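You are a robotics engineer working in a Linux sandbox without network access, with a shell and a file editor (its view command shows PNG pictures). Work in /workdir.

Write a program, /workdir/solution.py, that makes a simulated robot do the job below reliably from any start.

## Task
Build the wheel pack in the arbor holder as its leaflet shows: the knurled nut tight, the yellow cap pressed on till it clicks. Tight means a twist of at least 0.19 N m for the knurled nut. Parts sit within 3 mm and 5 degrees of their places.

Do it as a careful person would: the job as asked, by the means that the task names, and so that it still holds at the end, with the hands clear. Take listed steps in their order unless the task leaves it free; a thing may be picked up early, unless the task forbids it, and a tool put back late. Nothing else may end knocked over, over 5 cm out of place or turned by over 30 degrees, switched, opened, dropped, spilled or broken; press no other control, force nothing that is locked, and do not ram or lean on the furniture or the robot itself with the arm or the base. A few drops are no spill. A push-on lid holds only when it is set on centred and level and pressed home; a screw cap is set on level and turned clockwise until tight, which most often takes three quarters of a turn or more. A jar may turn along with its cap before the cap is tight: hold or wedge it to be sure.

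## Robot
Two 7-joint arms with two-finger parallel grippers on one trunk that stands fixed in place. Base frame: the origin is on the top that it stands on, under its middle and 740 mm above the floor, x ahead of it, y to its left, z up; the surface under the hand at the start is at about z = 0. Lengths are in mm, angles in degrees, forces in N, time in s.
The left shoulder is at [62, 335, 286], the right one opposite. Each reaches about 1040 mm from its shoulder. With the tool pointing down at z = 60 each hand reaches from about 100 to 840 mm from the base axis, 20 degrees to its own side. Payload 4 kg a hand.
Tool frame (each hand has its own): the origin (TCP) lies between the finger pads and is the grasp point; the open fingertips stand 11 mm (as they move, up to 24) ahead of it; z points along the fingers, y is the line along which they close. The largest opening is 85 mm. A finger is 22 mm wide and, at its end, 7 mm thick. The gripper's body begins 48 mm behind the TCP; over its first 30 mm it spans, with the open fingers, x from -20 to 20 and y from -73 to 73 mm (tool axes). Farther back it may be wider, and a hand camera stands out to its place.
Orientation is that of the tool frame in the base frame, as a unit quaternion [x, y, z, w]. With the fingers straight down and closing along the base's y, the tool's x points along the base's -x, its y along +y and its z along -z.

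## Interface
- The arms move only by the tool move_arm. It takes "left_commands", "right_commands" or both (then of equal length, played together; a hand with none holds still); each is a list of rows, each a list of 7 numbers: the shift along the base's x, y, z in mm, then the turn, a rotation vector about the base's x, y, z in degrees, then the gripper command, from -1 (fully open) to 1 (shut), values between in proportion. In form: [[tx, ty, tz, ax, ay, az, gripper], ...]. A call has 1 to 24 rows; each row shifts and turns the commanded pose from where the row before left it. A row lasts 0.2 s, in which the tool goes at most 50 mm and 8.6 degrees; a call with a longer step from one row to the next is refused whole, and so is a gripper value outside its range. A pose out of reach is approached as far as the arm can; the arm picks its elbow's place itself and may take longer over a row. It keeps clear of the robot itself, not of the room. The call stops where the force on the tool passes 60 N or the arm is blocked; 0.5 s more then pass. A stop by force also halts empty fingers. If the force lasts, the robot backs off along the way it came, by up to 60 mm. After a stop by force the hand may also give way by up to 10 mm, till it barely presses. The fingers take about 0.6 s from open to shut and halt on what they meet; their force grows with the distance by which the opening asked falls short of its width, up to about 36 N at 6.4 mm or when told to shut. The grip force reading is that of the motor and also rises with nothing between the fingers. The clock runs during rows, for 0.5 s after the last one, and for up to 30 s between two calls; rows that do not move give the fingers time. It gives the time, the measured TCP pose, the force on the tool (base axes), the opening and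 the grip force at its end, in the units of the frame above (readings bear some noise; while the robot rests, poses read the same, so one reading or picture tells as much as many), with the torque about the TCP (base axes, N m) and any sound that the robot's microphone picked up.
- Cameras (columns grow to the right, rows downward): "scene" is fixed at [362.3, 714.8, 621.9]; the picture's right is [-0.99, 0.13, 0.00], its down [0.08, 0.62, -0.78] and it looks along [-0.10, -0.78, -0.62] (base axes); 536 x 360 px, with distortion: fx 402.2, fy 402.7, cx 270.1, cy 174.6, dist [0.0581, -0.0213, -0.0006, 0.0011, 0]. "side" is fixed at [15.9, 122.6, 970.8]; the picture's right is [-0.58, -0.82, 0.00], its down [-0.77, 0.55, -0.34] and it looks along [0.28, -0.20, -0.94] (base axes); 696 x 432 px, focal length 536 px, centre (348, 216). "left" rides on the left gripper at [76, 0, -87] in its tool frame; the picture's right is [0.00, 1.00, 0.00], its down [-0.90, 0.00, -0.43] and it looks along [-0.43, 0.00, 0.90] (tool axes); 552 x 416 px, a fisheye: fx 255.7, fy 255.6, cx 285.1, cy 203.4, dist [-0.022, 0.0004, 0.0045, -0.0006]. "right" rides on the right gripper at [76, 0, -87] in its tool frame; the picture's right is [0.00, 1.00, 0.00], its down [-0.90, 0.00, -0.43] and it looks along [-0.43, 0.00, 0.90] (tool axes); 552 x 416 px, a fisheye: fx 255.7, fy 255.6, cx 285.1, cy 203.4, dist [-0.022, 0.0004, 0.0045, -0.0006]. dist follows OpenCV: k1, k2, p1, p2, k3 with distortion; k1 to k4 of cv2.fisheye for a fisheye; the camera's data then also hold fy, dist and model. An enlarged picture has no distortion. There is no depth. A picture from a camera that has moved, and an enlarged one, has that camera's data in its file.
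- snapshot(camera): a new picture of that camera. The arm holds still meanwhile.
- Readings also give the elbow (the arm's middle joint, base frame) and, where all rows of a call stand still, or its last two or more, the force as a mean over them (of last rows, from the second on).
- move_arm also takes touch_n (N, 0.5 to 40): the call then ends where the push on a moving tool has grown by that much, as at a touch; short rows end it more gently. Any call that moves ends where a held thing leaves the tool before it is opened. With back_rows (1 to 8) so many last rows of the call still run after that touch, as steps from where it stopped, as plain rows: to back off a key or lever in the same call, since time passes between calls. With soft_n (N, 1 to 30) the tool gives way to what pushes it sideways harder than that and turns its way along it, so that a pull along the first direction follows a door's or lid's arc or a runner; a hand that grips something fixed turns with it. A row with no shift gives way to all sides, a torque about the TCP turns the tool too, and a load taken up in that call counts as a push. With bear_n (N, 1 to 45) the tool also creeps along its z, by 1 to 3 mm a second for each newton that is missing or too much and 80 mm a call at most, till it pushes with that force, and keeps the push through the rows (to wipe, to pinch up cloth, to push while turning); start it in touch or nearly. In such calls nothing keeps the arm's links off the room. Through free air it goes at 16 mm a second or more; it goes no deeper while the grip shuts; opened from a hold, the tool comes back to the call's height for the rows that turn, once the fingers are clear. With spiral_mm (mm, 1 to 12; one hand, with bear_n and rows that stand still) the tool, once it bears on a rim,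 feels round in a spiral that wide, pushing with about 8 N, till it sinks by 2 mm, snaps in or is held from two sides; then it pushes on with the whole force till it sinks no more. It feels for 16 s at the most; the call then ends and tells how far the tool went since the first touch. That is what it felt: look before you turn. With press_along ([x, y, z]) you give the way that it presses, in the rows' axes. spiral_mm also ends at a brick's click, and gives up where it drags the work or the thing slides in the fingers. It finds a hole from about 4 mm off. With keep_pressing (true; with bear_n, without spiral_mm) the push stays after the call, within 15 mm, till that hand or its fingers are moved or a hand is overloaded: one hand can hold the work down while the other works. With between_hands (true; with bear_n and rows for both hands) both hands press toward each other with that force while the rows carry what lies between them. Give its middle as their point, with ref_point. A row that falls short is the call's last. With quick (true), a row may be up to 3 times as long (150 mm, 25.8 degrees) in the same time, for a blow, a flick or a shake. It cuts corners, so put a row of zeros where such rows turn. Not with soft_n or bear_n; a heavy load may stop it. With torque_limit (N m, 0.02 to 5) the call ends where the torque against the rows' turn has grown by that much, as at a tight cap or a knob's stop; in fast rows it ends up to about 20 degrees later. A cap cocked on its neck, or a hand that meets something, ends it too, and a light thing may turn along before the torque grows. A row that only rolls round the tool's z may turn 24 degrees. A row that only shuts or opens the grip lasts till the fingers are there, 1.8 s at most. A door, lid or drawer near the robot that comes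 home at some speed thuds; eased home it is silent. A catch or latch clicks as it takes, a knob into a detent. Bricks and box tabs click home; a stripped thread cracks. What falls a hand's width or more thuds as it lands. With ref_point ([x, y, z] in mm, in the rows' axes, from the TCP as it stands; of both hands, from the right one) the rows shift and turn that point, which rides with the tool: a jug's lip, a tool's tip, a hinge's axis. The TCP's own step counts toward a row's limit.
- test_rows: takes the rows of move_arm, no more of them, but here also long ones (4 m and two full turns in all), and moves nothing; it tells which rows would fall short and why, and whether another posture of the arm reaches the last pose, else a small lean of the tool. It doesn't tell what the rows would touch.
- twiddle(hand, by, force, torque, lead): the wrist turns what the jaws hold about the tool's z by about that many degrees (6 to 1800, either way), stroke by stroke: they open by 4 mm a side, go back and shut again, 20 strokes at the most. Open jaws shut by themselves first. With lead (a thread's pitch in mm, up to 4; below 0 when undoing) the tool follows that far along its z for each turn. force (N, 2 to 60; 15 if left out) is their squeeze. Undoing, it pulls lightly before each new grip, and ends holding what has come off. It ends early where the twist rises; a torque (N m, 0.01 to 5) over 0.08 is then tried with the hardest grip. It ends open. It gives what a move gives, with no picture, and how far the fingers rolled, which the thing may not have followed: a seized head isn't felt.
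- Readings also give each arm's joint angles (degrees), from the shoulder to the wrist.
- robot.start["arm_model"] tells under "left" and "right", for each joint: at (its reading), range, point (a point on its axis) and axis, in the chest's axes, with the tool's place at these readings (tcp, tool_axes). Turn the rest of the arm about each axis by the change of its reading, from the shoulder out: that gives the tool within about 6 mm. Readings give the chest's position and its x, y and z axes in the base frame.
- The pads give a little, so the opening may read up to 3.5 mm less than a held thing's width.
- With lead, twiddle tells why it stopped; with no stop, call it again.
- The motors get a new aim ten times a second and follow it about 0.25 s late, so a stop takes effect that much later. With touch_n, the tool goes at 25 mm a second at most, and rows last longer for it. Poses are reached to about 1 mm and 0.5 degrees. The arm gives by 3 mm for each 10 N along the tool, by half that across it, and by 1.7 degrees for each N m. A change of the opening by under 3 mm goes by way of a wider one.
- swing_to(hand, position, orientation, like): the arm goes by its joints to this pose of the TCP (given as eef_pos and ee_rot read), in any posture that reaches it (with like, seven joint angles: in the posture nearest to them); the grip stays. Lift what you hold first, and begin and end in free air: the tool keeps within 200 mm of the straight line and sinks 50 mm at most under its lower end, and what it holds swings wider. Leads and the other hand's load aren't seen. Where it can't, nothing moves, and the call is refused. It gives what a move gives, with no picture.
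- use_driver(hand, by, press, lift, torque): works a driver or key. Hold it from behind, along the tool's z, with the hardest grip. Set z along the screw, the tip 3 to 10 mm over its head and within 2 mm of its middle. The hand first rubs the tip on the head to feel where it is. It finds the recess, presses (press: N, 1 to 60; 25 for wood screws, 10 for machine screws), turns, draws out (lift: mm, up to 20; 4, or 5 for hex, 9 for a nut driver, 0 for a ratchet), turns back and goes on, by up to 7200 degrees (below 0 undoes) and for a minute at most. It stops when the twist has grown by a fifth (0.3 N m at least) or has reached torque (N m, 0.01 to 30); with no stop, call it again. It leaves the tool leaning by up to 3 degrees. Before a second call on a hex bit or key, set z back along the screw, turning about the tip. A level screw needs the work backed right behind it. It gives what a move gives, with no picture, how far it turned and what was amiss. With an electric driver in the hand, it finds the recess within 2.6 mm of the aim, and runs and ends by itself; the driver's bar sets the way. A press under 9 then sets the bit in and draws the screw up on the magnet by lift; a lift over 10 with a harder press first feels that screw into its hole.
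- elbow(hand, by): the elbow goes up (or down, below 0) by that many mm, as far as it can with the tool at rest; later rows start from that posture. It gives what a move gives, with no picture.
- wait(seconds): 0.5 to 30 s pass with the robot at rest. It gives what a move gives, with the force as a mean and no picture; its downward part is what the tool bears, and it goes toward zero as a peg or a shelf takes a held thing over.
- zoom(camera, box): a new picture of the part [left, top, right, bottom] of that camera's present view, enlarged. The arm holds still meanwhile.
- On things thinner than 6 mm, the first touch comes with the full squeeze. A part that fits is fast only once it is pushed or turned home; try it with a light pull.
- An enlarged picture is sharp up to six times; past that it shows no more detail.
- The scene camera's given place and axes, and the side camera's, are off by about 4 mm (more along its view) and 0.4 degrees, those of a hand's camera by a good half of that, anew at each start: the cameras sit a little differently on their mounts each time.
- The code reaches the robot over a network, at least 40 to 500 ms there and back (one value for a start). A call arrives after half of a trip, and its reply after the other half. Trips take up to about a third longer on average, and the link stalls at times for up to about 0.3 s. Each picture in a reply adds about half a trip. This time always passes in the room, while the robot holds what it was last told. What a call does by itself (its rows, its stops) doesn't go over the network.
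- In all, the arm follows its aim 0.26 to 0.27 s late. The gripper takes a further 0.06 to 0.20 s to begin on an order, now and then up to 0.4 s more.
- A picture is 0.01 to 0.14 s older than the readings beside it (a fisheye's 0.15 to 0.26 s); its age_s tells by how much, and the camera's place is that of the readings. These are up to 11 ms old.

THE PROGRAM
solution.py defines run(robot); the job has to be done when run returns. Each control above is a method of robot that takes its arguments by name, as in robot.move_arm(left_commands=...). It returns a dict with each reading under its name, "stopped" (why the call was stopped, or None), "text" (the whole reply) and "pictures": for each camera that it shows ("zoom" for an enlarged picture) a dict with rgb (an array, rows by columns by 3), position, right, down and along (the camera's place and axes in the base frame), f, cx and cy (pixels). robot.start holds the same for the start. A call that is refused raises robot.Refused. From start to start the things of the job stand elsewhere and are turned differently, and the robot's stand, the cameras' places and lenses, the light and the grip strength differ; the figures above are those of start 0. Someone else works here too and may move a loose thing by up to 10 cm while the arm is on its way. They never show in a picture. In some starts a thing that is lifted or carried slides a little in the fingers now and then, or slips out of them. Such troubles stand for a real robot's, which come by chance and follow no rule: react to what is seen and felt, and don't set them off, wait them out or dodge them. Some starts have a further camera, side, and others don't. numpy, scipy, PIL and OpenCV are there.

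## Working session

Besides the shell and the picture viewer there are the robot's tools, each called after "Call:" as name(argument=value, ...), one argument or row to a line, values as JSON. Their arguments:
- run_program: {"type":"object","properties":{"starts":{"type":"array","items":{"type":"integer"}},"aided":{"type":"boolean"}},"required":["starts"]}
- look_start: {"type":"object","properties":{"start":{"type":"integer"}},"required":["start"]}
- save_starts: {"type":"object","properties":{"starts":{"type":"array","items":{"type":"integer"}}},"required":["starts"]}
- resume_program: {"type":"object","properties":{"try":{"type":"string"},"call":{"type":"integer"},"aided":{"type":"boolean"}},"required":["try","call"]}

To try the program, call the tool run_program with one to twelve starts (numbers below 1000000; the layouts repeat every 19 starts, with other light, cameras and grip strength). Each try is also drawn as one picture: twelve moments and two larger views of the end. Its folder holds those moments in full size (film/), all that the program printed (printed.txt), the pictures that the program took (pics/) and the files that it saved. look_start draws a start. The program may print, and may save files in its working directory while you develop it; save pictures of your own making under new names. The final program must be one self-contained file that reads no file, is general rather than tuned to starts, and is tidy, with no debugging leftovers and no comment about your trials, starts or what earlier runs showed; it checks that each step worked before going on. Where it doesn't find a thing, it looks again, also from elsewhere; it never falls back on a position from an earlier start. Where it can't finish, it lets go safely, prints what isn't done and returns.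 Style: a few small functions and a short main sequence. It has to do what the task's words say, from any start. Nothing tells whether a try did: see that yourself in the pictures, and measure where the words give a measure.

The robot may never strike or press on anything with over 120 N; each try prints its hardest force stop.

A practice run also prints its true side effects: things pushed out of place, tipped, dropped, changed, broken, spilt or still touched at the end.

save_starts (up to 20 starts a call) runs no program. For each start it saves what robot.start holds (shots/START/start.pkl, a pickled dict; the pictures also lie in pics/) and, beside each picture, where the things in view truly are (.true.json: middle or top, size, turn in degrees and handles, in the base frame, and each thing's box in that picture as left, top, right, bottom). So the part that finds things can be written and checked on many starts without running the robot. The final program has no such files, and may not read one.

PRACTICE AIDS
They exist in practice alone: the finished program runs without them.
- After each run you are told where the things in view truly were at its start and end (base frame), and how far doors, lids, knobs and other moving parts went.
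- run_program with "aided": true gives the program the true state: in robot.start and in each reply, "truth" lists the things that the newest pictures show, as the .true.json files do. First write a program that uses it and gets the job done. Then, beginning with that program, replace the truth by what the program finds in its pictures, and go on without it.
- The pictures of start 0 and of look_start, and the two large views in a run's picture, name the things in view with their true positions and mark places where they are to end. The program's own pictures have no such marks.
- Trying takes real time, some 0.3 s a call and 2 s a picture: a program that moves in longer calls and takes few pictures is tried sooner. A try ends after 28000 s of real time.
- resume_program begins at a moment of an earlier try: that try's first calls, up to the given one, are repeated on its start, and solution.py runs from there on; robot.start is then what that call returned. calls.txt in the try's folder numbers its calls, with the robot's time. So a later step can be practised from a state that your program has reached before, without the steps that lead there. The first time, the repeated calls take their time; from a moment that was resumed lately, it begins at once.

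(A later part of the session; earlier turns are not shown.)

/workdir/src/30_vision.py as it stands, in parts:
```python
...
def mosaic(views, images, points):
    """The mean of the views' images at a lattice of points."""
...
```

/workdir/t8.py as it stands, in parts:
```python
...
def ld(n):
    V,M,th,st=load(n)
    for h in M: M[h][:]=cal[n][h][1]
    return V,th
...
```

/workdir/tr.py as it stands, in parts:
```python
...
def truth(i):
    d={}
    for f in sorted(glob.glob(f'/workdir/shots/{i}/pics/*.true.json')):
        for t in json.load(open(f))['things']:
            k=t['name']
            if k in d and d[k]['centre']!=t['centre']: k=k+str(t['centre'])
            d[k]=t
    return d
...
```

```bash
cd /workdir && cat src/30_vision.py src/40_finding.py
```

```text
# ---------------------------------------------------------------- pictures

BINS, CELL = 12, 2
CELLS = lattice(np.arange(-80, 760, CELL), np.arange(-700, 760, CELL), [0])[:, :, 0]
COLOURS = {  # ranges of hue (degrees), saturation and brightness (the bench has 1)
    "red": ((-20, 9), (0.45, 1), (0.25, 9)),
    "orange": ((9, 24), (0.5, 1), (0.5, 9)),
    "brass": ((36, 56), (0.42, 1), (0.35, 9)),
    "yellow": ((40, 62), (0.62, 1), (0.6, 9)),
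    "green": ((110, 165), (0.3, 1), (0.25, 9)),
    "blue": ((208, 240), (0.5, 1), (0.3, 9)),
    "teal": ((180, 212), (0.18, 0.62), (0.25, 1.3)),
    "wood": ((20, 38), (0.2, 0.62), (0.45, 2)),
    "beige": ((40, 70), (0.13, 0.4), (0.6, 2)),
    "black": ((-60, 300), (0, 0.35), (0, 0.62)),
    "grey": ((-60, 300), (0, 0.17), (0.6, 9)),
}


def mounted(camera, error):
    position, axes = camera
    return position + axes @ error[:3], axes @ turn(error[3:], 1)


class View:
    """An enlarged (so undistorted) picture with its camera."""

    def __init__(self, picture, white, mount):
        axes = np.stack([picture[k] for k in ("right", "down", "along")], 1)
        self.given = np.array(picture["position"]), Rotation.from_matrix(axes).as_matrix()
        self.f, self.middle = picture["f"], np.array([picture["cx"], picture["cy"]]) - 0.5
        self.rgb = picture["rgb"].astype(np.float32) / np.float32(white)
        self.size = np.array(self.rgb.shape[1::-1])
        self.mount = mount

    @property
    def camera(self):
        """The camera's pose, corrected by the shift and turn in which its mount is off."""
        return mounted(self.given, self.mount)

    def project(self, points, camera=None):
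        eye, axes = camera or self.camera
        local = (points - eye) @ axes
        return self.f * local[..., :2] / np.maximum(local[..., 2:], 1) + self.middle

    def within(self, pixels, margin=2):
        return ((pixels > margin) & (pixels < self.size - 1 - margin)).all(-1)

    def scale(self, point):
        """Pixels for each mm at that point."""
        eye, axes = self.camera
        return self.f / max((point - eye) @ axes[:, 2], 1)

    def sample(self, image, points):
        """The image's values at a lattice of points, and which of them are in view."""
        pixels = self.project(points).astype(np.float32)
        return cv2.remap(image.astype(np.float32), pixels, None, cv2.INTER_LINEAR), self.within(pixels)

    @cached_property
    def hsv(self):
        hsv = cv2.cvtColor(cv2.GaussianBlur(self.rgb, (0, 0), 0.8), cv2.COLOR_RGB2HSV)
        hsv[..., 0] = (hsv[..., 0] + 60) % 360 - 60
        bench = (hsv[..., 1] < 0.15) & (hsv[..., 2] > 70) & (hsv[..., 2] < 175)
        hsv[..., 2] /= np.median(hsv[..., 2][bench]) if bench.mean() > 0.05 else 115
        return hsv

    def mask(self, colour):
        low, high = np.array(COLOURS[colour], np.float32).T
        return ((self.hsv >= low) & (self.hsv <= high)).all(-1)

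    def contrast(self):
        """Where grey is much lighter or darker than its surroundings."""
        light = np.uint8(np.clip(50 * np.log(self.hsv[..., 2] + 0.05) + 160, 0, 255))
        return (cv2.absdiff(light, cv2.medianBlur(light, 161)) > 11) & (self.hsv[..., 1] < 0.25)

    @cached_property
    def edges(self):
        """Edge points; and for each direction and pixel the nearest such point and its distance."""
        image = cv2.GaussianBlur(np.log(self.rgb + 40), (0, 0), 0.9 if self.f < 700 else 1.3)
        gx, gy = cv2.Sobel(image, -1, 1, 0), cv2.Sobel(image, -1, 0, 1)
        xx, yy, xy = (gx * gx).sum(2), (gy * gy).sum(2), (gx * gy).sum(2)
        strength, normal = np.sqrt(xx + yy), np.arctan2(2 * xy, xx - yy) / 2
        across = np.dstack([np.cos(normal), np.sin(normal)])
        pixels = np.float32(np.dstack(np.indices(strength.shape)[::-1]))
        ahead, behind = (cv2.remap(strength, pixels + s * across, None, cv2.INTER_LINEAR) for s in (1, -1))
        least = np.maximum(4 * np.median(strength), 0.14 * cv2.dilate(strength, np.ones((21, 21))))
        ridge = strength > np.maximum(np.maximum(ahead, behind), least)
        pixels += across * ((ahead - behind) / (4 * strength - 2 * ahead - 2 * behind + 1e-6) * ridge)[..., None]
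        points, nearest, distance, first = [], [], [], 0
        for k in range(BINS):
            chosen = ridge & (np.cos(2 * (normal - k * np.pi / BINS)) > np.cos(2 * np.pi / BINS))
            chosen[0, 0] = True
            d, label = cv2.distanceTransformWithLabels(np.uint8(~chosen), cv2.DIST_L2, 5, labelType=cv2.DIST_LABEL_PIXEL)
            points.append(pixels[chosen])
            nearest.append(np.uint16(np.minimum(label - 1 + first, 65535)))
            distance.append(np.uint8(np.minimum(4 * d, 255)))
            first += chosen.sum()
        return np.vstack(points), np.array(nearest), np.array(distance)

    def outline(self, shape, pose, camera=None):
        """The shape's visible edge points, their pixels, their normals in the picture and their direction bins."""
        camera = camera or self.camera
        points, tangents = shape.edges(pose, camera[0])
        pixels = self.project(points, camera)
        along = unit(self.project(points + 0.1 * tangents, camera) - pixels + 1e-9)
        normals = along[:, ::-1] * [-1, 1]
        return points, pixels, normals, np.round(np.arctan2(normals[:, 1], normals[:, 0]) * BINS / np.pi).astype(int) % BINS


def match(view, shape, pose, reach):
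    """Pairs the shape's edge points with the picture's: points, directions of the gaps, gaps (mm) and weights."""
    eye, axes = view.camera
    points, pixels, normals, bins = view.outline(shape, pose)
    seen = view.within(pixels)
    points, pixels, normals, bins = points[seen], pixels[seen], normals[seen], bins[seen]
    found, nearest, _ = view.edges
    column, row = np.round(pixels).astype(int).T
    offset = found[nearest[bins, row, column]] - pixels
    plane = np.c_[normals, -((pixels - view.middle) * normals).sum(1) / view.f] @ axes.T
    scale = view.f / ((points - eye) @ axes[:, 2]) * np.linalg.norm(plane, axis=1)
    gap = (offset * normals).sum(1) / scale
    away = np.hypot(gap, np.maximum(np.linalg.norm(offset, axis=1) - 1, 0) / scale / 2)
    weight = np.maximum(1 - (away / np.maximum(reach, 1.8 / scale)) ** 2, 0) ** 2
    return points, unit(plane), gap, weight


def support(views, shape, pose, reach=0.7):
    """The share of the shape's edges that the views bear out, low unless they do so in both directions."""
    found, wanted = 0, 10
    for view in views:
        _, push, _, weight = match(view, shape, pose, reach)
        normals = push @ view.camera[1][:, :2]
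        found += np.sqrt(abs(np.linalg.det(normals.T @ (normals * weight[:, None]))))
        wanted += np.sqrt(abs(np.linalg.det(normals.T @ normals)))
    return found / wanted


def refine(views, shape, pose, reaches=(4, 3, 2, 2, 1.5, 1, 1, 0.7, 0.7), freedom=np.eye(6)):
    """Fits the pose to the edges by the motions that freedom's rows allow. Gives it with the share of edges borne out."""
    centre, axes = pose
    for reach in reaches:
        points, push, gap, weight = (np.concatenate(c) for c in zip(*(match(v, shape, (centre, axes), reach) for v in views)))
        rows = np.hstack([push, np.cross(points - centre, push) / 20]) @ freedom.T
        step = np.linalg.solve(rows.T @ (rows * weight[:, None]) + 0.2 * np.eye(len(freedom)), rows.T @ (weight * gap)) @ freedom
        centre, axes = centre + step[:3], turn(step[3:] / 20, np.degrees(1)) @ axes
    return (centre, axes), support(views, shape, (centre, axes), reaches[-1])


def search(views, shape, poses, shifts, blur=2.0, keep=4):
    """Tries each pose at each shift and gives the few whose edges lie nearest to the pictures'."""
    total, count = np.zeros((len(poses), len(shifts))), np.full((len(poses), 1), 10.0)
    for view in views:
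        camera, distance = view.camera, view.edges[2]
        middle = np.mean([pose[0] for pose in poses], 0)
        moves = np.round(view.project(middle + shifts) - view.project(middle)).astype(int) @ [1, view.size[0]]
        worth = np.exp(-0.5 * (np.arange(256, dtype=np.float32) / (4 * blur * view.scale(middle))) ** 2)
        for k, pose in enumerate(poses):
            _, pixels, _, bins = view.outline(shape, pose, camera)
            used = np.linspace(0, len(pixels) - 1, 60).astype(int)
            used = used[view.within(pixels[used])]
            index = bins[used] * distance[0].size + np.round(pixels[used]).astype(int) @ [1, view.size[0]]
            total[k] += worth[distance.take(index[:, None] + moves, mode="clip")].sum(0)
            count[k] += len(used)
    score = total / count
    return [(poses[k][0] + shifts[score[k].argmax()], poses[k][1]) for k in np.argsort(-score.max(1))[:keep]]


def best_fit(views, shape, poses, **options):
    return max((refine(views, shape, pose, **options) for pose in poses), key=lambda fit: fit[1])


def mosaic(views, images, points):
    """The mean of the views' images at a lattice of points."""
    total, seen = 0, 0
    for view, image in zip(views, images):
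        values, within = view.sample(image, points)
        total, seen = total + values * within, seen + within
    return total / np.maximum(seen, 1)


def peaks(views, masks, height, radius, most):
    """The places at that height where the views agree best that their masks are set."""
    points = CELLS + height * Z
    share = ndimage.gaussian_filter(mosaic(views, masks, points), 0.6 * radius / CELL)
    top = (share == ndimage.maximum_filter(share, 7)) & (share > 0.03)
    return points[top][np.argsort(-share[top])[:most]]


def showing(views, point, most=4):
    """The views that show the point best."""
    views = [view for view in views if view.within(view.project(point), 12)]
    return sorted(views, key=lambda view: -view.scale(point) * (view.camera[0] - point)[2] / np.linalg.norm(view.camera[0] - point))[:most]


# ---------------------------------------------------------------- finding things

FLAT = np.eye(6)[[0, 1, 5]]
UPRIGHT = np.eye(6)[[0, 1, 2, 5]]


def around(reach, step, heights=(0,)):
    span = np.arange(-reach, reach + 0.01, step)
    return lattice(span, span, heights).reshape(-1, 3)


def find_holder(views):
    fits = []
    for seed in peaks(views, [view.mask("teal") for view in views], BOARD, 75, 3):
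        poses = [(seed * [1, 1, 0], turn(Z, yaw)) for yaw in range(-90, 90, 3)]
        fits += [best_fit([view], HOLDER, search([view], HOLDER, poses, around(39, 1.5), blur=1), reaches=(2, 1.5, 1, 1),
                          freedom=UPRIGHT) for view in showing(views, seed)]
    if not fits:
        raise Failed("the holder was not found")
    (centre, axes), _ = max(fits, key=lambda fit: fit[1])
    return centre * [1, 1, 0], axes


def calibrate(views, rough):
    """From one camera's views of the holder from several sides: the holder's pose, and how the camera's mount is off."""
    marks = lattice((-30, 30), (-30, 30), (BOARD, SOCKET_TOP)).reshape(-1, 3)
    poses = [(rough[0] + z * Z, rough[1] @ turn(Z, yaw)) for z in range(-9, 10, 3) for yaw in (-1.5, 0, 1.5)]
    fits = [best_fit([view], HOLDER, search([view], HOLDER, poses, around(15, 0.6), blur=0.5),
                     reaches=(1, 1, 0.7, 0.7, 0.5, 0.5), freedom=UPRIGHT) for view in views]
    seen = [(view, view.project(placed(pose, marks))) for view, (pose, score) in zip(views, fits) if score > 0.35]
    if len(seen) < 3:
        raise Failed("the holder does not show well enough to measure it")

    def holder(x):
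        return rough[0] + [x[0], x[1], 0], rough[1] @ turn(Z, x[2])

    def errors(x):
        gaps = [view.project(placed(holder(x), marks), mounted(view.given, x[3:])) - pixels for view, pixels in seen]
        return np.r_[np.ravel(gaps), x[3:] / [2, 2, 3, 0.25, 0.25, 0.25]]

    x = least_squares(errors, np.zeros(9), loss="soft_l1").x
    return holder(x), x[3:]


def resting_poses(part, point):
    """The ways in which the part may rest on the bench, its middle over the point."""
    if part.shape is ARBOR:
        tilts, step = (0, 91, 97), 6
    else:
        tilts, step = range(0, 91 if part.reversible else 181, 15), 15
    axes = [turn(Z, yaw) @ turn(Y, tilt) for tilt in tilts
            for yaw in np.linspace(0, 360, 1 + int(360 / step * np.sin(np.radians(tilt))), endpoint=False)]
    return [(point * [1, 1, 0] + Z * part.shape.depth(a[:, 2]), a) for a in axes]


def colour_share(views, part, pose):
    """How much of the part's surface at this pose has the part's colour."""
    skin = part.shape.skin[::7]
    points = placed(pose, skin[(np.abs(skin[:, 2]) <= FLANGE) | (part.shape is not ARBOR)])[None]
    values, seen = zip(*(view.sample(view.mask(part.colour), points) for view in views))
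    return (np.array(values) * seen).sum() / (np.sum(seen) + 1)


def fit_near(views, part, point):
    """The pose near the point that explains the views best, and its score."""
    floors = (PEDESTAL, BOARD, 0) if part.shape.radius > 24 else (BOARD, 0)
    pose, score = best_fit(views, part.shape, search(views, part.shape, resting_poses(part, point), around(max(16, 0.8 * part.shape.radius), 2, floors)))
    return pose, score * min(1.0, colour_share(views, part, pose) / 0.4)


def find(views, part, others):
    """Looks for the part all over the views, away from the other parts. Gives its likeliest pose and the score."""
    masks = [view.contrast() if part.colour == "grey" else view.mask(part.colour) for view in views]
    height = PEDESTAL + 10 if part.shape.radius > 24 else 20
    seeds = peaks(views, masks, height, min(part.shape.radius, 30), 6 if part.colour not in ("grey", "black") else 30)
    fits = [(None, 0)]
    for seed in seeds:
        near = showing(views, seed)
        if len(near) > 1 and not any(other.covers(seed) for other in others):
            fits.append(fit_near(near, part, seed))
    return sorted(fits,key=lambda fit: -fit[1])
```

```bash
cd /workdir && cat src/45_bench.py exp0.py solution.py dat.py t14.py t8.py t7.py tr.py build.sh last.sh
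```

```text
# ---------------------------------------------------------------- what stands in the way

BOARD_BUMPS = (  # pegs, socket and pedestals of the two boards: x, y, half width, height
    [(-35, 3, 8, 17), (45, 3, 8, 17), (-35, -81, 8, 17), (45, -81, 8, 17), (45, 83, 5, 17), (-35, 83, 22, 26)],
    [(-35, 0, 10, 29), (35, -81, 10, 29), (30, 79, 10, 29), (-45, -83, 5, 17)])


def cell_of(points):
    index = np.clip((points[..., :2] - CELLS[0, 0, :2]) / CELL + 0.5, 0, np.array(CELLS.shape[:2]) - 1).astype(int)
    return index[..., 0], index[..., 1]


def block(pose, x, y, half, height):
    """The heights of an upright block that stands at (x, y) in the pose's frame."""
    return height * (np.abs(((CELLS - pose[0]) @ pose[1])[..., :2] - (x, y)) <= half).all(-1)


def rectangles(views, colour):
    """Poses and half sizes of the boards of that colour."""
    mask = np.uint8(mosaic(views, [view.mask(colour) for view in views], CELLS + BOARD * Z) > 0.5)
    mask = cv2.morphologyEx(cv2.morphologyEx(mask, cv2.MORPH_OPEN, np.ones((5, 5))), cv2.MORPH_CLOSE, np.ones((17, 17)))
    for contour in cv2.findContours(mask, cv2.RETR_EXTERNAL, cv2.CHAIN_APPROX_NONE)[0]:
        if cv2.contourArea(contour) > 9000 / CELL ** 2:
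            middle, size, yaw = cv2.minAreaRect(np.float32(CELLS[contour[:, 0, 1], contour[:, 0, 0], :2]))
            yield (np.r_[middle, 0], turn(Z, yaw + 90 * (size[0] > size[1]))), np.sort(size) / 2 + 1


def board_heights(views, pose):
    """Tells the two wooden boards, and which way round they lie, by their pegs."""
    def shape(bumps):
        tops = [(np.array([x, y, 0]), line_samples(rectangle(r, r, z)) if r > 20 else circle_samples(r, z)) for x, y, r, z in bumps]
        return Wire([(at + p, t) for at, (p, t) in tops], lambda p: p[..., 2] < 0)

    rim = Wire([line_samples(rectangle(79.5, 124.5, BOARD), 4)], lambda p: p[..., 2] < 0)
    near = showing(views, pose[0], 6)
    centre, axes = refine(near, rim, pose, reaches=(8, 6, 4, 3, 2, 2), freedom=FLAT)[0]
    choices = [(bumps, (centre, axes @ turn(Z, yaw))) for bumps in BOARD_BUMPS for yaw in (0, 180)]
    scores=[support(near, shape(choice[0]), choice[1], 2.5) for choice in choices];print(np.round(scores,2),centre.round(1),pose[0].round(1))
    bumps, pose = max(choices, key=lambda choice: support(near, shape(choice[0]), choice[1], 2.5))
    return np.max([block(pose, 0, 0, (80, 125), BOARD)] + [block(pose, x, y, r + 1, z) for x, y, r, z in bumps], 0)


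def kit_heights(views, pose, half):
    """The neighbouring job's board: what stands on it is carved out by where the views see past it."""
    heights = block(pose, 0, 0, half, BOARD)
    board, bench = [view.mask("beige") for view in views], [view.mask("beige") | view.mask("grey") for view in views]
    cells = CELLS[heights > 0][None]
    solid, top = True, BOARD
    for z in range(18, 130, 4):
        solid = solid & (mosaic(views, board if z < 40 else bench, cells + z * Z)[0] < 0.15)
        top = np.where(solid, z + 4, top)
    heights[heights > 0] = top
    return heights


def leaflet_heights(views, holder):
    """The leaflets lean back from their lower edges, which show as long steps from bench to white paper."""
    light = mosaic(views, [view.hsv[..., 2] * (1 - view.hsv[..., 1]) for view in views], CELLS + 2 * Z)
    ahead, behind = (np.roll(ndimage.median_filter(light, (3, 9)), shift, 0) for shift in (-2, 3))
    paper = np.roll(ndimage.percentile_filter(light, 60, (25, 9)), -14, 0) > 1.25 * behind
    edge = (ahead > 1.35 * behind) & (behind > 0.3) & paper & (CELLS[..., 0] > holder[0][0] + 120)
    edge = ndimage.binary_closing(ndimage.binary_opening(ndimage.binary_dilation(edge, np.ones((3, 1))), np.ones((1, 25))), np.ones((1, 41)))
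    return np.minimum(np.cumsum(np.cumsum(edge, 0) > 0, 0) * CELL * 1.45, 270)


def fixed_heights(holder):
    """The holder, the robot's trunk and the arms' feet."""
    base = (0 * Z, np.eye(3))
    return np.max([block(holder, 0, 0, PLATE, BOARD), block(holder, 0, 0, BLOCK + 1, SOCKET_TOP), block(base, 0, 0, 50, 120),
                   block(base, 0, 0, (88, 28), 120), block(base, -60, 0, (85, 30), 2000)]
                  + [block(holder, x, y, 6, 15) for x, y, _ in SCREWS]
                  + [340 * (np.linalg.norm(CELLS - (60, y, 0), axis=-1) < 60) for y in (-330, 330)], 0)


def bench_heights(views, holder):
    return np.max([fixed_heights(holder), leaflet_heights(views, holder)]
                  + [board_heights(views, pose) for pose, _ in rectangles(views, "wood")]
                  + [kit_heights(views, pose, half) for pose, half in rectangles(views, "beige")], 0).astype(np.float32)


# scratch helpers for aided experiments
import sys; sys.path.insert(0,'/workdir')
from sol import *
S={'left':np.array([60,330,285.8]),'right':np.array([60,-330,285.8])}
SG={'left':np.array([-1,1,1,1,1,1,1]),'right':np.array([1,1,-1,1,-1,1,-1])}
Rot=Rotation
def ik0(h,p,R):
    w=np.array(p)-309.5*R[:,2]-S[h];d=np.linalg.norm(w)
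    q4=np.pi-np.arccos((420.8**2+314.3**2-d*d)/(2*420.8*314.3));q1=np.arctan2(w[1],w[0])
    q2=np.arccos(w[2]/d)-np.arccos((420.8**2+d*d-314.3**2)/(2*420.8*d))
    e=(Rot.from_euler('ZY',[q1,q2+q4]).inv()*Rot.from_matrix(R)*Rot.from_euler('z',np.pi)).as_euler('ZYZ',degrees=True)
    if abs(e[0])>110: e=(e*[1,-1,1]+[180,0,180]+180)%360-180
    return np.r_[np.degrees([q1,q2,0,q4]),e]*SG[h]
def tool(az,lean=0): return turn(Z,az-180)@turn(Y,180)@turn(Y,lean)
def tipz(w): return -32.4+np.sqrt(57**2-(w/2-5.5)**2)
class A:
    def __init__(s,r,h): s.r=r;s.h=h;s.last=r.start;s.g=-1.;s.T={}
    def rd(s,k): return np.array(s.last[s.h+'_'+k])
    @property
    def p(s): return s.rd('eef_pos')
    @property
    def R(s): return Rot.from_quat(s.rd('ee_rot')).as_matrix()
    def say(s,tag):
        l=s.last;ex=[x for x in l['text'].split('\n') if not x.startswith(('left_','right_','chest','t:','truth'))]
        print(tag,'t',l['t'],s.p,'F',s.rd('force'),'M',s.rd('ft_torque'),'w',s.rd('grip_width'),s.rd('gripper_force'),[x[:300] for x in ex])
    def rows(s,rows,**kw):
        s.last=s.r.move_arm(**{s.h+'_commands':[list(map(float,r)) for r in rows]},**kw)
        if s.last['stopped']: print('  stop:',s.last['stopped'])
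    def go(s,p,R=None,step=40,**kw):
        d=np.array(p,float)-s.p;a=np.zeros(3) if R is None else turn_vector(R@s.R.T)
        n=int(max(1,np.ceil(np.linalg.norm(d)/step),np.ceil(np.linalg.norm(a)/8)));n=min(n,24)
        s.rows([[*(d/n),*(a/n),s.g]]*n,**kw)
    def fine(s,p,R):
        for k in range(3):
            s.go(p,R)
            if np.linalg.norm(s.p-p)<.3: break
    def swing(s,p,R):
        s.last=s.r.swing_to(hand=s.h,position=list(map(float,p)),orientation=Rot.from_matrix(R).as_quat().tolist(),like=ik0(s.h,p,R).tolist())
        if s.last['stopped']: print('  swing stop',s.last['stopped'])
    def grip(s,w):
        s.g=float(np.clip(1-w/42.5,-1,1));s.rows([[0]*6+[s.g]]*2)
    def truth(s,name=None):
        r=s.r.snapshot(camera='scene')
        for t in r.get('truth',[]): s.T[t['name']]=t
        if name: print('   truth',name,{k:v for k,v in s.T[name].items() if k in('centre','yaw','tilt')})
        return s.T
    def zoom(s,box=(150,130,420,400)): return s.r.zoom(camera=s.h,box=list(box))['pictures']['zoom']
import sys; sys.path.insert(0,'/workdir')
from exp0 import *
def run(robot):
    L=A(robot,'left');R=A(robot,'right')
    T={t['name']:t for t in robot.start['truth']}
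    L.swing([330,300,330],tool(-90));R.swing([330,-280,330],tool(90));R.swing([210,-320,420],tool(20))
    H=np.array([365,-10,0.])
    a=T['wheel arbor'];c=np.array(a['centre']);az=-40+(a['yaw']+40+45)%90-45
    L.swing([*c[:2],300],tool(az));L.grip(50);L.go([*c[:2],220]);L.fine(c+[0,0,120],tool(az));L.fine(c+[0,0,50],tool(az));L.say('at')
    L.grip(0);L.say('shut');L.zoom();L.go(c+[0,0,210],step=20);L.say('lift');L.zoom()
    L.swing([*H[:2],300],tool(0));L.fine(H+[0,0,142+60],tool(0));L.say('above');L.zoom();L.truth('wheel arbor')
    L.go(H+[0,0,142],step=4,touch_n=8);L.say('down');L.zoom()
    L.grip(50);L.say('open');L.go([*H[:2],300]);L.truth('wheel arbor');L.zoom()
    z=64
    for name,A_,h,d in(('blue spacer',L,15,32),('wide grinding wheel',R,12,60),('black spacer',L,24,32),('narrow grinding wheel',R,8,50),('red spacer',L,18,32),('cup grinding wheel',R,28,75),('brass bush',L,28,32)):
        O=R if A_ is L else L
        if O.p[2]<400: O.swing([210,320*(1 if O is L else -1),420],tool(-20 if O is L else 20))
        c=np.array(T[name]['centre']);az=-30 if A_ is L else 60
        if name=='brass bush': az=90
        tz=max(c[2]-h/2+2,c[2]+h/2-14)+tipz(d)
        A_.swing([*c[:2],300],tool(az));A_.grip(d+20);A_.go([*c[:2],100]);A_.fine([*c[:2],70],tool(az));A_.fine([*c[:2],tz],tool(az));A_.grip(0);A_.say(name)
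        off=tz-(c[2]-h/2)
        A_.go([*c[:2],300],step=25);A_.zoom();az=-30 if A_ is L else 60
        A_.swing([*H[:2],300],tool(az));A_.fine(H+[0,0,212+off],tool(az));A_.zoom()
        A_.go(H+[0,0,max(z+off-2,162)],step=5,touch_n=8);A_.say('down');A_.grip(d+12);A_.say('open');A_.go([*H[:2],300]);A_.truth(name);A_.zoom()
        z+=h if h!=28 else 6
import pickle, numpy as np, cv2
from sol import *
from rect import put
def white_of(pics):
    px=np.vstack([p['rgb'][::4,::4].reshape(-1,3) for p in pics]).astype(float)
    m=(np.ptp(px,axis=1)<0.25*px.max(1))&(px.max(1)>60); w=np.median(px[m]/px[m][:,1:2],0); return w
def load(n):
    log,th=pickle.load(open(f'/workdir/data/{n}.pkl','rb'))
    W={h:white_of([l[3] for l in log[1:] if l[0]=='survey' and l[1]==h]) for h in('left','right')}
    M={h:np.zeros(6) for h in W}; V={}
    for l in log[1:]:
        v=View(l[3],W[l[1]],M[l[1]]); v.hand=l[1]; V.setdefault(l[0],[]).append(v)
    return V,M,th,log[0][1]
HY={0:(320,40),1:(370,-10),2:(370,-10),3:(320,-60),4:(370,-10),5:(370,90),6:(370,-110),7:(370,-10),8:(370,90),9:(370,-10),10:(320,90),11:(370,-10),12:(370,-10),13:(320,-10),14:(320,-10),15:(370,-10),16:(370,90),17:(370,90),18:(370,-10)}
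def draw(v,shapes,c=None,half=None,sz=450,edges=False,reach=0.7):
    im=np.clip(v.rgb,0,255).astype(np.uint8)
    if edges:
        im=im.copy(); e=np.round(v.edges[0]).astype(int).clip(0,551); im[e[:,1],e[:,0]]=(255,255,255)
    if c is None: u=v.size/2-0.5;h=v.size[0]/2
    else: u=v.project(np.array(c,float));h=half*v.scale(np.array(c,float))
    s=sz/(2*h); A=np.array([[s,0,sz/2-s*u[0]],[0,s,sz/2-s*u[1]]]); im=cv2.warpAffine(im,A,(sz,sz),flags=cv2.INTER_CUBIC)
    im=(255*(im/255.)**0.75).astype(np.uint8)
    for sh,pose in shapes:
        p,_,g,w=match(v,sh,pose,reach)
        for q,k in zip(v.project(p),w):
            x,y=A@[*q,1]; cv2.circle(im,(int(round(x*4)),int(round(y*4))),4,(0,255,0) if k>0.3 else (255,0,255),-1,shift=2)
    return im
from t8 import *
def cm(H,top=150): return cv2.applyColorMap(np.uint8(np.clip(np.sqrt(np.maximum(H,0)/top),0,1)*255),cv2.COLORMAP_TURBO)[...,::-1]
out=[]
for n in map(int,sys.argv[1:]):
    V,th=ld(n);vs=V['survey'];t=time.time();print(n,[th[k]['centre'] for k in th if 'board' in k])
    H=bench_heights(vs,cal[n]['left'][0]);print(time.time()-t)
    m=np.dstack([mosaic(vs,[v.rgb[...,k] for v in vs],CELLS+12*Z) for k in range(3)])
    out.append(np.uint8(np.clip(.6*m+.5*cm(H)*(H>0)[...,None],0,255))[70:370][::-1,::-1][:,60:-60])
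put(out,3)
from dat import *
import time,sys
np.set_printoptions(suppress=True,linewidth=200)
cal=pickle.load(open('data/cal.pkl','rb'))
TN={'arbor':'wheel arbor','wide wheel':'wide grinding wheel','narrow wheel':'narrow grinding wheel','cup wheel':'cup grinding wheel','yellow cap':'thread cap'}
def ld(n):
    V,M,th,st=load(n)
    for h in M: M[h][:]=cal[n][h][1]
    return V,th
def mid(p,pose): return pose[0]+pose[1][:,2]*(56 if p.name=='arbor' else 0)
if __name__=='__main__':
  found={}
  for n in map(int,sys.argv[1:]):
    V,th=ld(n);t=time.time();K=kit();done=[];o=f'{n} '
    for i in (2,4,6,0,1,5,7,9,3,8):
        p=K[i];f=find(V['survey'],p,done);T=th[TN.get(p.name,p.name)]
        if f[0][0] is None: o+=f'[{p.name} NONE] ';continue
        p.pose=f[0][0];e=np.linalg.norm(mid(p,p.pose)-T['centre']);tl=angle(p.pose[1][:,2],Z);te=abs(tl-T['tilt'])
        if p.reversible: te=min(te,abs(180-tl-T['tilt']))
        sec=max([s for q,s in f[1:] if q is not None and np.linalg.norm(q[0]-p.pose[0])>15]+[0])
        o+=f"{p.name[:4]} {f[0][1]:.2f}/{sec:.2f}"+(f" ***e{e:.0f},t{te:.0f}" if e>3.5 or te>6 else "")+" | ";done.append(p)
    print(o,round(time.time()-t),flush=True)
from dat import *
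import time,sys
np.set_printoptions(suppress=True,linewidth=200)
cal={}
for n in range(19,38):
    V,M,th,st=load(n);t=time.time();H=np.array([*HY[n%19],0.])-[5,0,0]
    r=find_holder(V['survey']);o=f"{n} {(r[0]-H).round(1)} {turn_vector(r[1])[2]:.1f} "
    cal[n]={}
    for h in M:
        if 'holder' not in V: cal[n][h]=(r,M[h]);continue
        try:
            p,m=calibrate([v for v in V['holder'] if v.hand==h],r);cal[n][h]=(p,m);o+=f"| {(p[0]-H)[:2].round(1)} {turn_vector(p[1])[2]:.1f} {m.round(1)}"
        except Failed as e: o+=str(e);cal[n][h]=(r,M[h])
    print(o,round(time.time()-t,1))
pickle.dump(cal,open('data/cal.pkl','wb'))
import json,glob
def truth(i):
    d={}
    for f in sorted(glob.glob(f'/workdir/shots/{i}/pics/*.true.json')):
        for t in json.load(open(f))['things']:
            k=t['name']
            if k in d and d[k]['centre']!=t['centre']: k=k+str(t['centre'])
            d[k]=t
    return d
if __name__=='__main__':
    for i in range(19):
        print('---',i)
        for k,t in sorted(truth(i).items()):
            if 'carton' in k: continue
            print('  %-24s'%k[:24],[int(x) for x in t['centre']],[int(x) for x in t['size']],int(t['yaw']),t['tilt'],[int(x) for x in t['foot_top_z']],{a:b for a,b in t.items() if a not in('name','centre','size','yaw','tilt','foot_top_z','box')} or '')
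#!/bin/bash
cd /workdir; cat src/*.py > ${1:-sol.py}
#!/bin/bash
ls -d /workdir/runs/* | tail -${1:-1}
```

View /workdir/start0/pics/000_scene.png

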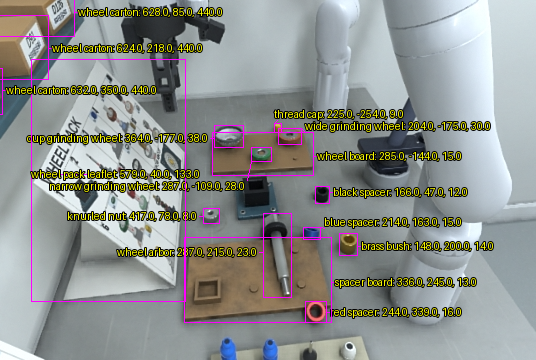

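View /workdir/start0/pics/000_side.png

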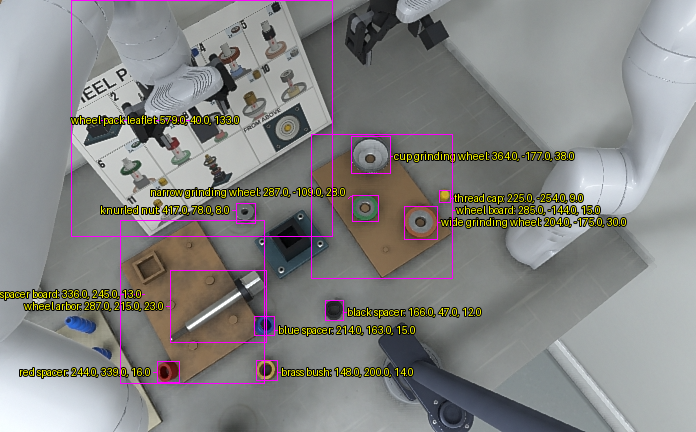

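```bash
cd /workdir && python3 - <<'E'
from tr import *
for i in range(19):
    d=truth(i)
    print('---',i)
    s=''
    for k,t in sorted(d.items()):
        if any(w in k for w in ('carton',)): continue
        if i in (0,) or any(w in k for w in ('arbor','spacer','wheel','bush','nut','cap')):
            s+='%s %s t%d y%d | '%(k[:12],[int(x) for x in t['centre']],t['tilt'],t['yaw'])
    print(s)
E
cat rect.py mont.py collect.py | head -120
```

```text
--- 0
black spacer [166, 47, 12] t0 y24 | blue spacer [214, 163, 15] t33 y-7 | brass bush [148, 200, 14] t0 y144 | cup grinding [364, -177, 38] t0 y-93 | knurled nut [417, 78, 8] t0 y-128 | narrow grind [287, -109, 28] t0 y-93 | red spacer [244, 339, 16] t30 y-75 | spacer board [336, 245, 13] t0 y-92 | thread cap [225, -254, 9] t0 y-115 | wheel arbor [287, 215, 23] t91 y0 | wheel board [285, -144, 15] t0 y-93 | wheel pack l [579, 40, 133] t0 y-90 | wide grindin [204, -175, 30] t0 y-93 | 
--- 1
black spacer [201, 160, 12] t0 y-104 | blue spacer [250, 56, 8] t0 y150 | brass bush [442, -47, 14] t0 y118 | cup grinding [312, -222, 38] t0 y-108 | knurled nut [477, 9, 8] t0 y-91 | narrow grind [255, -135, 28] t0 y-108 | red spacer [488, 88, 21] t0 y-127 | spacer board [365, 155, 13] t0 y-90 | thread cap [139, -95, 21] t0 y-133 | wheel arbor [397, 258, 92] t0 y50 | wheel pack l [626, -21, 133] t0 y-90 | wide grindin [158, -177, 30] t0 y-108 | 
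--- 2
black spacer [458, 72, 12] t0 y2 | blue spacer [204, 28, 8] t0 y46 | brass bush [454, -24, 14] t0 y-48 | cup grinding [452, -241, 38] t0 y-68 | knurled nut [212, 225, 20] t0 y81 | narrow grind [353, -210, 28] t0 y-68 | red spacer [242, 113, 21] t0 y-25 | spacer board [279, 190, 13] t0 y-78 | thread cap [364, -116, 9] t180 y173 | wheel arbor [309, 239, 104] t0 y-69 | wheel board [366, -243, 15] t0 y-68 | wheel pack l [629, -10, 133] t0 y-90 | wide grindin [305, -305, 30] t0 y-68 | 
--- 3
black spacer [147, -89, 12] t0 y129 | blue spacer [249, -43, 8] t0 y-95 | brass bush [327, 255, 15] t90 y-1 | cup grinding [356, -263, 38] t0 y-91 | knurled nut [173, 54, 8] t0 y-174 | narrow grind [277, -197, 28] t0 y-91 | red spacer [147, 157, 9] t0 y54 | spacer board [324, 141, 13] t0 y-93 | thread cap [348, -361, 9] t0 y21 | wheel arbor [254, 137, 104] t0 y-62 | wheel board [277, -232, 15] t0 y-91 | wheel pack l [572, -65, 133] t0 y-88 | wide grindin [196, -266, 30] t0 y-91 | 
--- 4
black spacer [496, -26, 12] t0 y-61 | blue spacer [427, -56, 8] t0 y-167 | brass bush [199, 240, 14] t0 y79 | cup grinding [463, -209, 38] t0 y-90 | knurled nut [224, 80, 8] t0 y178 | narrow grind [384, -144, 28] t0 y-90 | red spacer [371, 298, 9] t0 y-145 | spacer board [344, 195, 13] t0 y-86 | thread cap [212, -224, 9] t0 y112 | wheel arbor [531, 249, 92] t0 y78 | wheel board [384, -179, 15] t0 y-90 | wheel pack l [629, -10, 133] t0 y-90 | wide grindin [303, -213, 30] t0 y-90 | 
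--- 5
black spacer [278, 381, 18] t30 y-170 | blue spacer [491, 167, 8] t0 y-102 | brass bush [379, 161, 14] t0 y-146 | cup grinding [401, -134, 38] t0 y-91 | knurled nut [285, 23, 8] t0 y-88 | narrow grind [322, -68, 28] t0 y-91 | red spacer [216, 247, 9] t0 y125 | spacer board [382, 289, 13] t0 y-89 | thread cap [357, 5, 9] t0 y152 | wheel arbor [214, 133, 92] t0 y-63 | wheel board [321, -103, 15] t0 y-91 | wheel pack l [629, 90, 133] t0 y-90 | wide grindin [241, -137, 30] t0 y-91 | 
--- 6
black spacer [473, -115, 12] t0 y-9 | blue spacer [238, 79, 14] t27 y134 | brass bush [199, -3, 14] t0 y140 | cup grinding [450, -330, 38] t0 y-90 | knurled nut [241, -119, 8] t0 y-63 | narrow grind [370, -265, 28] t0 y-90 | red spacer [353, -181, 9] t0 y-126 | spacer board [376, 86, 13] t0 y-91 | thread cap [296, -401, 9] t0 y124 | wheel arbor [352, 288, 23] t91 y0 | wheel board [370, -300, 15] t0 y-90 | wheel pack l [629, -110, 133] t0 y-90 | wide grindin [290, -335, 30] t0 y-90 | 
--- 7
black spacer [228, 285, 12] t0 y166 | blue spacer [281, 91, 8] t0 y14 | brass bush [479, 74, 14] t0 y-7 | cup grinding [344, -236, 38] t0 y-107 | knurled nut [338, 70, 8] t0 y177 | narrow grind [286, -151, 28] t0 y-107 | red spacer [364, 177, 21] t0 y102 | spacer board [386, 189, 13] t0 y-91 | thread cap [216, -38, 9] t0 y95 | wheel arbor [510, 401, 17] t97 y-178 | wheel board [276, -184, 15] t0 y-107 | wide grindin [189, -194, 30] t0 y-107 | 
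--- 8
black spacer [492, 400, 12] t0 y138 | blue spacer [216, 303, 8] t0 y-83 | brass bush [474, 22, 14] t0 y52 | cup grinding [404, -173, 38] t0 y-98 | knurled nut [485, 131, 8] t0 y-109 | narrow grind [334, -98, 28] t0 y-98 | red spacer [316, 144, 16] t31 y-178 | spacer board [370, 280, 13] t0 y-90 | thread cap [243, 128, 9] t0 y-14 | wheel arbor [384, 142, 104] t0 y-126 | wheel pack l [629, 90, 133] t0 y-90 | wide grindin [245, -157, 30] t0 y-98 | 
--- 9
black spacer [204, 56, 12] t0 y-56 | blue spacer [438, -46, 8] t0 y125 | brass bush [215, 269, 14] t0 y-33 | cup grinding [384, -217, 38] t0 y-80 | knurled nut [189, 199, 8] t0 y170 | narrow grind [294, -167, 28] t0 y-80 | red spacer [420, 30, 16] t34 y54 | spacer board [373, 214, 13] t0 y-88 | thread cap [267, 50, 9] t0 y-35 | wheel arbor [411, 288, 104] t0 y-101 | wheel board [300, -201, 15] t0 y-80 | wheel pack l [630, 18, 133] t0 y-91 | wide grindin [227, -250, 30] t0 y-80 | 
--- 10
black spacer [366, 247, 24] t0 y176 | blue spacer [308, 25, 15] t32 y171 | brass bush [322, 153, 23] t39 y-111 | cup grinding [400, -130, 38] t0 y-90 | knurled nut [208, 382, 8] t0 y-2 | narrow grind [320, -65, 28] t0 y-90 | red spacer [395, 175, 21] t0 y-2 | spacer board [325, 244, 13] t0 y-92 | thread cap [260, -201, 9] t0 y-27 | wheel arbor [240, 72, 92] t0 y-43 | wheel board [320, -100, 15] t0 y-90 | wheel pack l [572, 103, 133] t0 y-88 | wide grindin [240, -135, 30] t0 y-90 | 
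--- 11
black spacer [304, -46, 18] t26 y-159 | blue spacer [479, 154, 16] t44 y-76 | brass bush [423, -70, 20] t27 y-44 | cup grinding [336, -285, 38] t0 y-112 | knurled nut [416, 53, 15] t30 y-33 | narrow grind [286, -195, 28] t0 y-112 | red spacer [490, 22, 9] t0 y-133 | spacer board [348, 180, 13] t0 y-90 | thread cap [422, -3, 9] t0 y16 | wheel arbor [531, 399, 17] t97 y-156 | wheel board [273, -228, 15] t0 y-112 | wheel pack l [628, -9, 133] t0 y-89 | wide grindin [186, -230, 30] t0 y-112 | 
--- 12
black spacer [413, 83, 12] t0 y170 | blue spacer [353, 241, 20] t0 y-179 | brass bush [200, -30, 14] t0 y-97 | cup grinding [377, -241, 38] t0 y-79 | knurled nut [527, 272, 8] t0 y-99 | narrow grind [286, -192, 28] t0 y-79 | red spacer [343, 69, 15] t90 y-7 | spacer board [370, 180, 13] t0 y-90 | thread cap [473, -74, 9] t0 y34 | wheel arbor [190, 137, 92] t0 y-145 | wheel board [293, -226, 15] t0 y-79 | wheel pack l [619, 19, 133] t0 y-93 | wide grindin [220, -275, 30] t0 y-79 | 
--- 13
black spacer [228, -78, 12] t0 y48 | blue spacer [202, 5, 8] t0 y-170 | brass bush [305, 63, 19] t26 y-103 | cup grinding [399, -276, 38] t0 y-100 | knurled nut [401, 55, 8] t0 y12 | narrow grind [332, -198, 28] t0 y-100 | red spacer [176, 256, 21] t0 y-63 | thread cap [169, -111, 11] t129 y93 | wheel arbor [544, 250, 17] t97 y94 | wheel board [325, -232, 15] t0 y-100 | wheel pack l [581, -21, 133] t0 y-90 | wide grindin [240, -252, 30] t0 y-100 | 
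--- 14
black spacer [383, 1, 12] t0 y-152 | blue spacer [351, 285, 15] t35 y18 | brass bush [397, 69, 14] t0 y49 | cup grinding [349, -272, 38] t0 y-97 | knurled nut [142, -53, 8] t0 y24 | narrow grind [277, -198, 28] t0 y-97 | red spacer [211, -73, 9] t0 y117 | spacer board [334, 196, 13] t0 y-89 | thread cap [319, -51, 21] t0 y-30 | wheel arbor [233, 16, 92] t0 y42 | wheel board [273, -232, 15] t0 y-97 | wheel pack l [579, -10, 133] t0 y-90 | wide grindin [189, -258, 30] t0 y-97 | 
--- 15
black spacer [300, -1, 12] t0 y56 | blue spacer [295, 271, 14] t30 y-34 | brass bush [417, 95, 19] t24 y-13 | cup grinding [347, -246, 38] t0 y-93 | knurled nut [201, 95, 8] t0 y-150 | narrow grind [271, -177, 28] t0 y-93 | red spacer [428, 20, 9] t0 y88 | spacer board [383, 190, 13] t0 y-83 | thread cap [429, -22, 9] t0 y23 | wheel arbor [415, 254, 104] t0 y102 | wheel pack l [629, -10, 133] t0 y-90 | wide grindin [187, -243, 30] t0 y-93 | 
--- 16
black spacer [246, 163, 15] t90 y11 | blue spacer [439, 147, 8] t0 y-1 | brass bush [524, 385, 14] t0 y-7 | cup grinding [368, -163, 38] t0 y-107 | knurled nut [363, 41, 20] t0 y87 | narrow grind [310, -77, 28] t0 y-107 | red spacer [347, 142, 21] t0 y87 | spacer board [332, 285, 13] t0 y-84 | thread cap [189, 158, 9] t0 y30 | wheel arbor [307, 222, 104] t0 y128 | wheel board [300, -111, 15] t0 y-107 | wheel pack l [603, 33, 133] t0 y-84 | wide grindin [213, -121, 30] t0 y-107 | 
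--- 17
black spacer [362, 139, 24] t0 y-33 | blue spacer [274, 255, 20] t0 y-80 | brass bush [345, 328, 26] t0 y179 | cup grinding [451, -164, 38] t0 y-84 | knurled nut [240, 26, 8] t0 y-101 | narrow grind [364, -108, 28] t0 y-84 | red spacer [264, 383, 9] t0 y4 | spacer board [382, 273, 13] t0 y-91 | thread cap [199, -151, 9] t0 y-157 | wheel arbor [469, 102, 92] t0 y128 | wheel board [368, -143, 15] t0 y-84 | wheel pack l [629, 90, 133] t0 y-90 | wide grindin [292, -187, 30] t0 y-84 | 
--- 18
black spacer [507, 131, 19] t33 y14 | blue spacer [214, 0, 8] t0 y-120 | brass bush [203, 75, 14] t0 y28 | cup grinding [462, -239, 38] t0 y-88 | knurled nut [329, -72, 17] t39 y139 | narrow grind [380, -177, 28] t0 y-88 | red spacer [260, 302, 9] t0 y-23 | spacer board [370, 180, 13] t0 y-90 | thread cap [201, -273, 9] t0 y-170 | wheel arbor [532, 261, 92] t0 y178 | wheel board [381, -212, 15] t0 y-88 | wheel pack l [629, -10, 133] t0 y-90 | wide grindin [303, -250, 30] t0 y-88 | 
from lib0 import *
import json
def load(f):
    c={k:(np.array(v) if isinstance(v,list) else v) for k,v in json.load(open(f+'.json')).items()}
    c['rgb']=cv2.imread(f+'.png')[...,::-1].copy(); return c
def rect(c,o,e1,e2,h,v,res,step=10,gamma=0.7):
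    H,V=np.meshgrid(np.arange(*h,res),np.arange(*v,res))
    P=np.array(o)+H[...,None]*np.array(e1)+V[...,None]*np.array(e2)
    u=project(c,P).astype(np.float32); im=cv2.remap(c['rgb'],u[...,0],u[...,1],cv2.INTER_CUBIC)
    im=(255*(im/255.)**gamma).astype(np.uint8)
    for x in range(int(np.ceil(h[0]/step))*step,int(h[1]),step):
        k=int(round((x-h[0])/res)); im[::5,k]=(255,0,0); cv2.putText(im,str(x),(k+1,10),0,0.35,(255,255,0))
    for x in range(int(np.ceil(v[0]/step))*step,int(v[1]),step):
        k=int(round((x-v[0])/res)); im[k,::5]=(255,0,0); cv2.putText(im,str(x),(0,k-1),0,0.35,(255,255,0))
    return im
def put(ims,cols,f='/tmp/a.png'):
    h=max(i.shape[0] for i in ims);w=max(i.shape[1] for i in ims);rows=(len(ims)+cols-1)//cols
    W=np.zeros((rows*h,cols*w,3),np.uint8)
    for j,i in enumerate(ims): W[j//cols*h:j//cols*h+i.shape[0],j%cols*w:j%cols*w+i.shape[1]]=i
    cv2.imwrite(f,W[...,::-1])
import sys,glob
from PIL import Image, ImageDraw
def mont(files,out,cols=4,sz=450):
    rows=(len(files)+cols-1)//cols
    W=Image.new('RGB',(cols*sz,rows*sz))
    for j,f in enumerate(files):
        im=Image.open(f).convert('RGB'); s=sz/max(im.size); im=im.resize((int(im.size[0]*s),int(im.size[1]*s)),Image.LANCZOS)
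        ImageDraw.Draw(im).text((4,4),f.split('/')[-1][:-4],fill=(255,255,0)); W.paste(im,((j%cols)*sz,(j//cols)*sz))
    W.save(out)
if __name__=='__main__':
    mont(sys.argv[4:],sys.argv[1],int(sys.argv[2]),int(sys.argv[3]))
import sys; sys.path.insert(0,'/workdir')
from lib0 import *
S={'left':np.array([60,330,285.8]),'right':np.array([60,-330,285.8])}
SG={'left':np.array([-1,1,1,1,1,1,1]),'right':np.array([1,1,-1,1,-1,1,-1])}
def ik0(h,p,R):
    w=np.array(p)-309.5*R.apply([0,0,1])-S[h];d=np.linalg.norm(w)
    q4=np.pi-np.arccos((420.8**2+314.3**2-d*d)/(2*420.8*314.3));q1=np.arctan2(w[1],w[0])
    q2=np.arccos(w[2]/d)-np.arccos((420.8**2+d*d-314.3**2)/(2*420.8*d))
    e=(Rot.from_euler('ZY',[q1,q2+q4]).inv()*R*Rot.from_euler('z',np.pi)).as_euler('ZYZ')
    return np.degrees([q1,q2,0,q4,*e])*SG[h]
def run(robot):
    L=Arm(robot,'left');R=Arm(robot,'right')
    log=[('start',robot.start)]
    def swing(A,p,Rr):
        q=ik0(A.h,p,Rr)
        A.last=robot.swing_to(hand=A.h,position=list(map(float,p)),orientation=Rr.as_quat().tolist(),like=q.tolist())
        A.p=np.array(p,float);A.R=Rr
        if A.last['stopped'] or np.abs(q-A.last[A.h+'_joint angles']).max()>15: print('swing',A.h,q.round(),A.last[A.h+'_joint angles'],A.last['stopped'])
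    things={}
    def note(r):
        for t in r.get('truth',[]): things[t['name']]=t
    note(robot.start)
    def shoot(A):
        r=robot.zoom(camera=A.h,box=[180,18,390,240]);note(r)
        log.append(('survey',A.h,{k:v for k,v in A.last.items() if k!='truth'},r['pictures']['zoom']))
        c=A.cam()
        for n,t in things.items():
            if n.split()[-1] not in('spacer','bush','nut','cap','arbor'): continue
            u=project(c,t['centre'])
            if abs(c['position'][1]-t['centre'][1])<125 and 35<u[1]<225:
                r=A.zoom(t['centre'],110 if 'arbor' in n else 45)
                log.append((n,A.h,None,r['pictures']['zoom']))
    swing(L,[330,300,330],tool(-90))
    swing(R,[330,-280,330],tool(90))
    swing(R,[260,-300,300],tool(20));shoot(R)
    for p in([380,-220,300],[260,-140,300],[380,-60,300]):
        R.go(p,tool(20));shoot(R)
    swing(R,[210,-320,420],tool(20))
    swing(L,[260,500,300],tool(-10));shoot(L)
    for p in([380,420,300],[260,340,300],[380,260,300],[260,180,300],[380,100,300],[260,20,300]):
        L.go(p,tool(-10));shoot(L)
    X,Y=np.meshgrid(np.arange(200,470,3.),np.arange(-250,250,3.));P=np.stack([X,Y,X*0+12],-1);n=0;k=0
    for l in log:
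        if l[0]!='survey':continue
        c=l[3];im=c['rgb']/np.median(c['rgb'].reshape(-1,3)[np.ptp(c['rgb'],axis=2).ravel()<22],0)
        u=project(c,P).astype(np.float32);w=cv2.remap(im.astype(np.float32),u[...,0],u[...,1],cv2.INTER_LINEAR)
        seen=w.sum(2)>0;n=n+seen;k=k+(seen&(w.max(2)<0.85)&(w[...,2]>=w[...,0]))
    m=cv2.morphologyEx(((k>=2)&(k>0.6*n)).astype(np.uint8),cv2.MORPH_CLOSE,np.ones((3,3)))
    _,lab,st,_=cv2.connectedComponentsWithStats(m);H=P[lab==1+st[1:,4].argmax()].mean(0);print('holder',H.round());H[2]=30
    def hview(A,az,lean,off):
        Rr=tool(az,lean);d=Rr.apply([-np.sin(np.radians(off)),0,np.cos(np.radians(off))])
        p=H-d*(310/-d[2])-Rr.apply(CAM)
        swing(A,p,Rr);r=A.zoom(H,75);log.append(('holder',A.h,{k:v for k,v in A.last.items() if k!='truth'},r['pictures']['zoom']))
    for A,sg in((L,1),(R,-1)):
        b=np.degrees(np.arctan2(H[1]-sg*330,H[0]-60))
        swing(A,[330,sg*100,330],tool(b))
        hview(A,b-110,0,20);hview(A,b,10,-5);hview(A,b+110,0,20)
        swing(A,[330,sg*100,330],tool(b))
        swing(A,[210,sg*320,420],tool(-sg*20))
    pickle.dump((log,things),open('log.pkl','wb'))
```

```bash
cd /workdir && cat > t15.py <<'E'
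from t8 import *
out=[]
for n in map(int,sys.argv[1:]):
    V,th=ld(n);vs=V['survey']
    m=np.dstack([mosaic(vs,[v.rgb[...,k]*115/np.median(v.rgb[...,1]/v.hsv[...,2]) for v in vs],CELLS+3*Z) for k in range(3)])
    out.append(np.uint8(np.clip(m,0,255))[70:400][::-1,::-1][:,20:-60])
    kb=[k for k in th if 'board' in k or 'leaf' in k];print(n,[(k,th[k]['centre'],th[k]['size']) for k in kb if 'spacer' not in k and 'wheel board' not in k])
put(out,3)
E
./build.sh; python3 t15.py 19 25 26 30 32 35
```

```text
19 [('wheel pack leaflet', [579.0, 40.0, 133.0], [420.0, 193.0, 265.0])]
25 [('wheel pack leaflet', [629.0, -110.0, 133.0], [420.0, 193.0, 265.0])]
26 [('wheel pack leaflet', [630.0, -26.0, 133.0], [420.0, 193.0, 265.0])]
30 [('wheel pack leaflet', [628.0, -9.0, 133.0], [420.0, 193.0, 265.0])]
32 [('wheel pack leaflet', [581.0, -21.0, 133.0], [420.0, 193.0, 265.0])]
35 [('wheel pack leaflet', [603.0, 33.0, 133.0], [420.0, 193.0, 265.0])]
```

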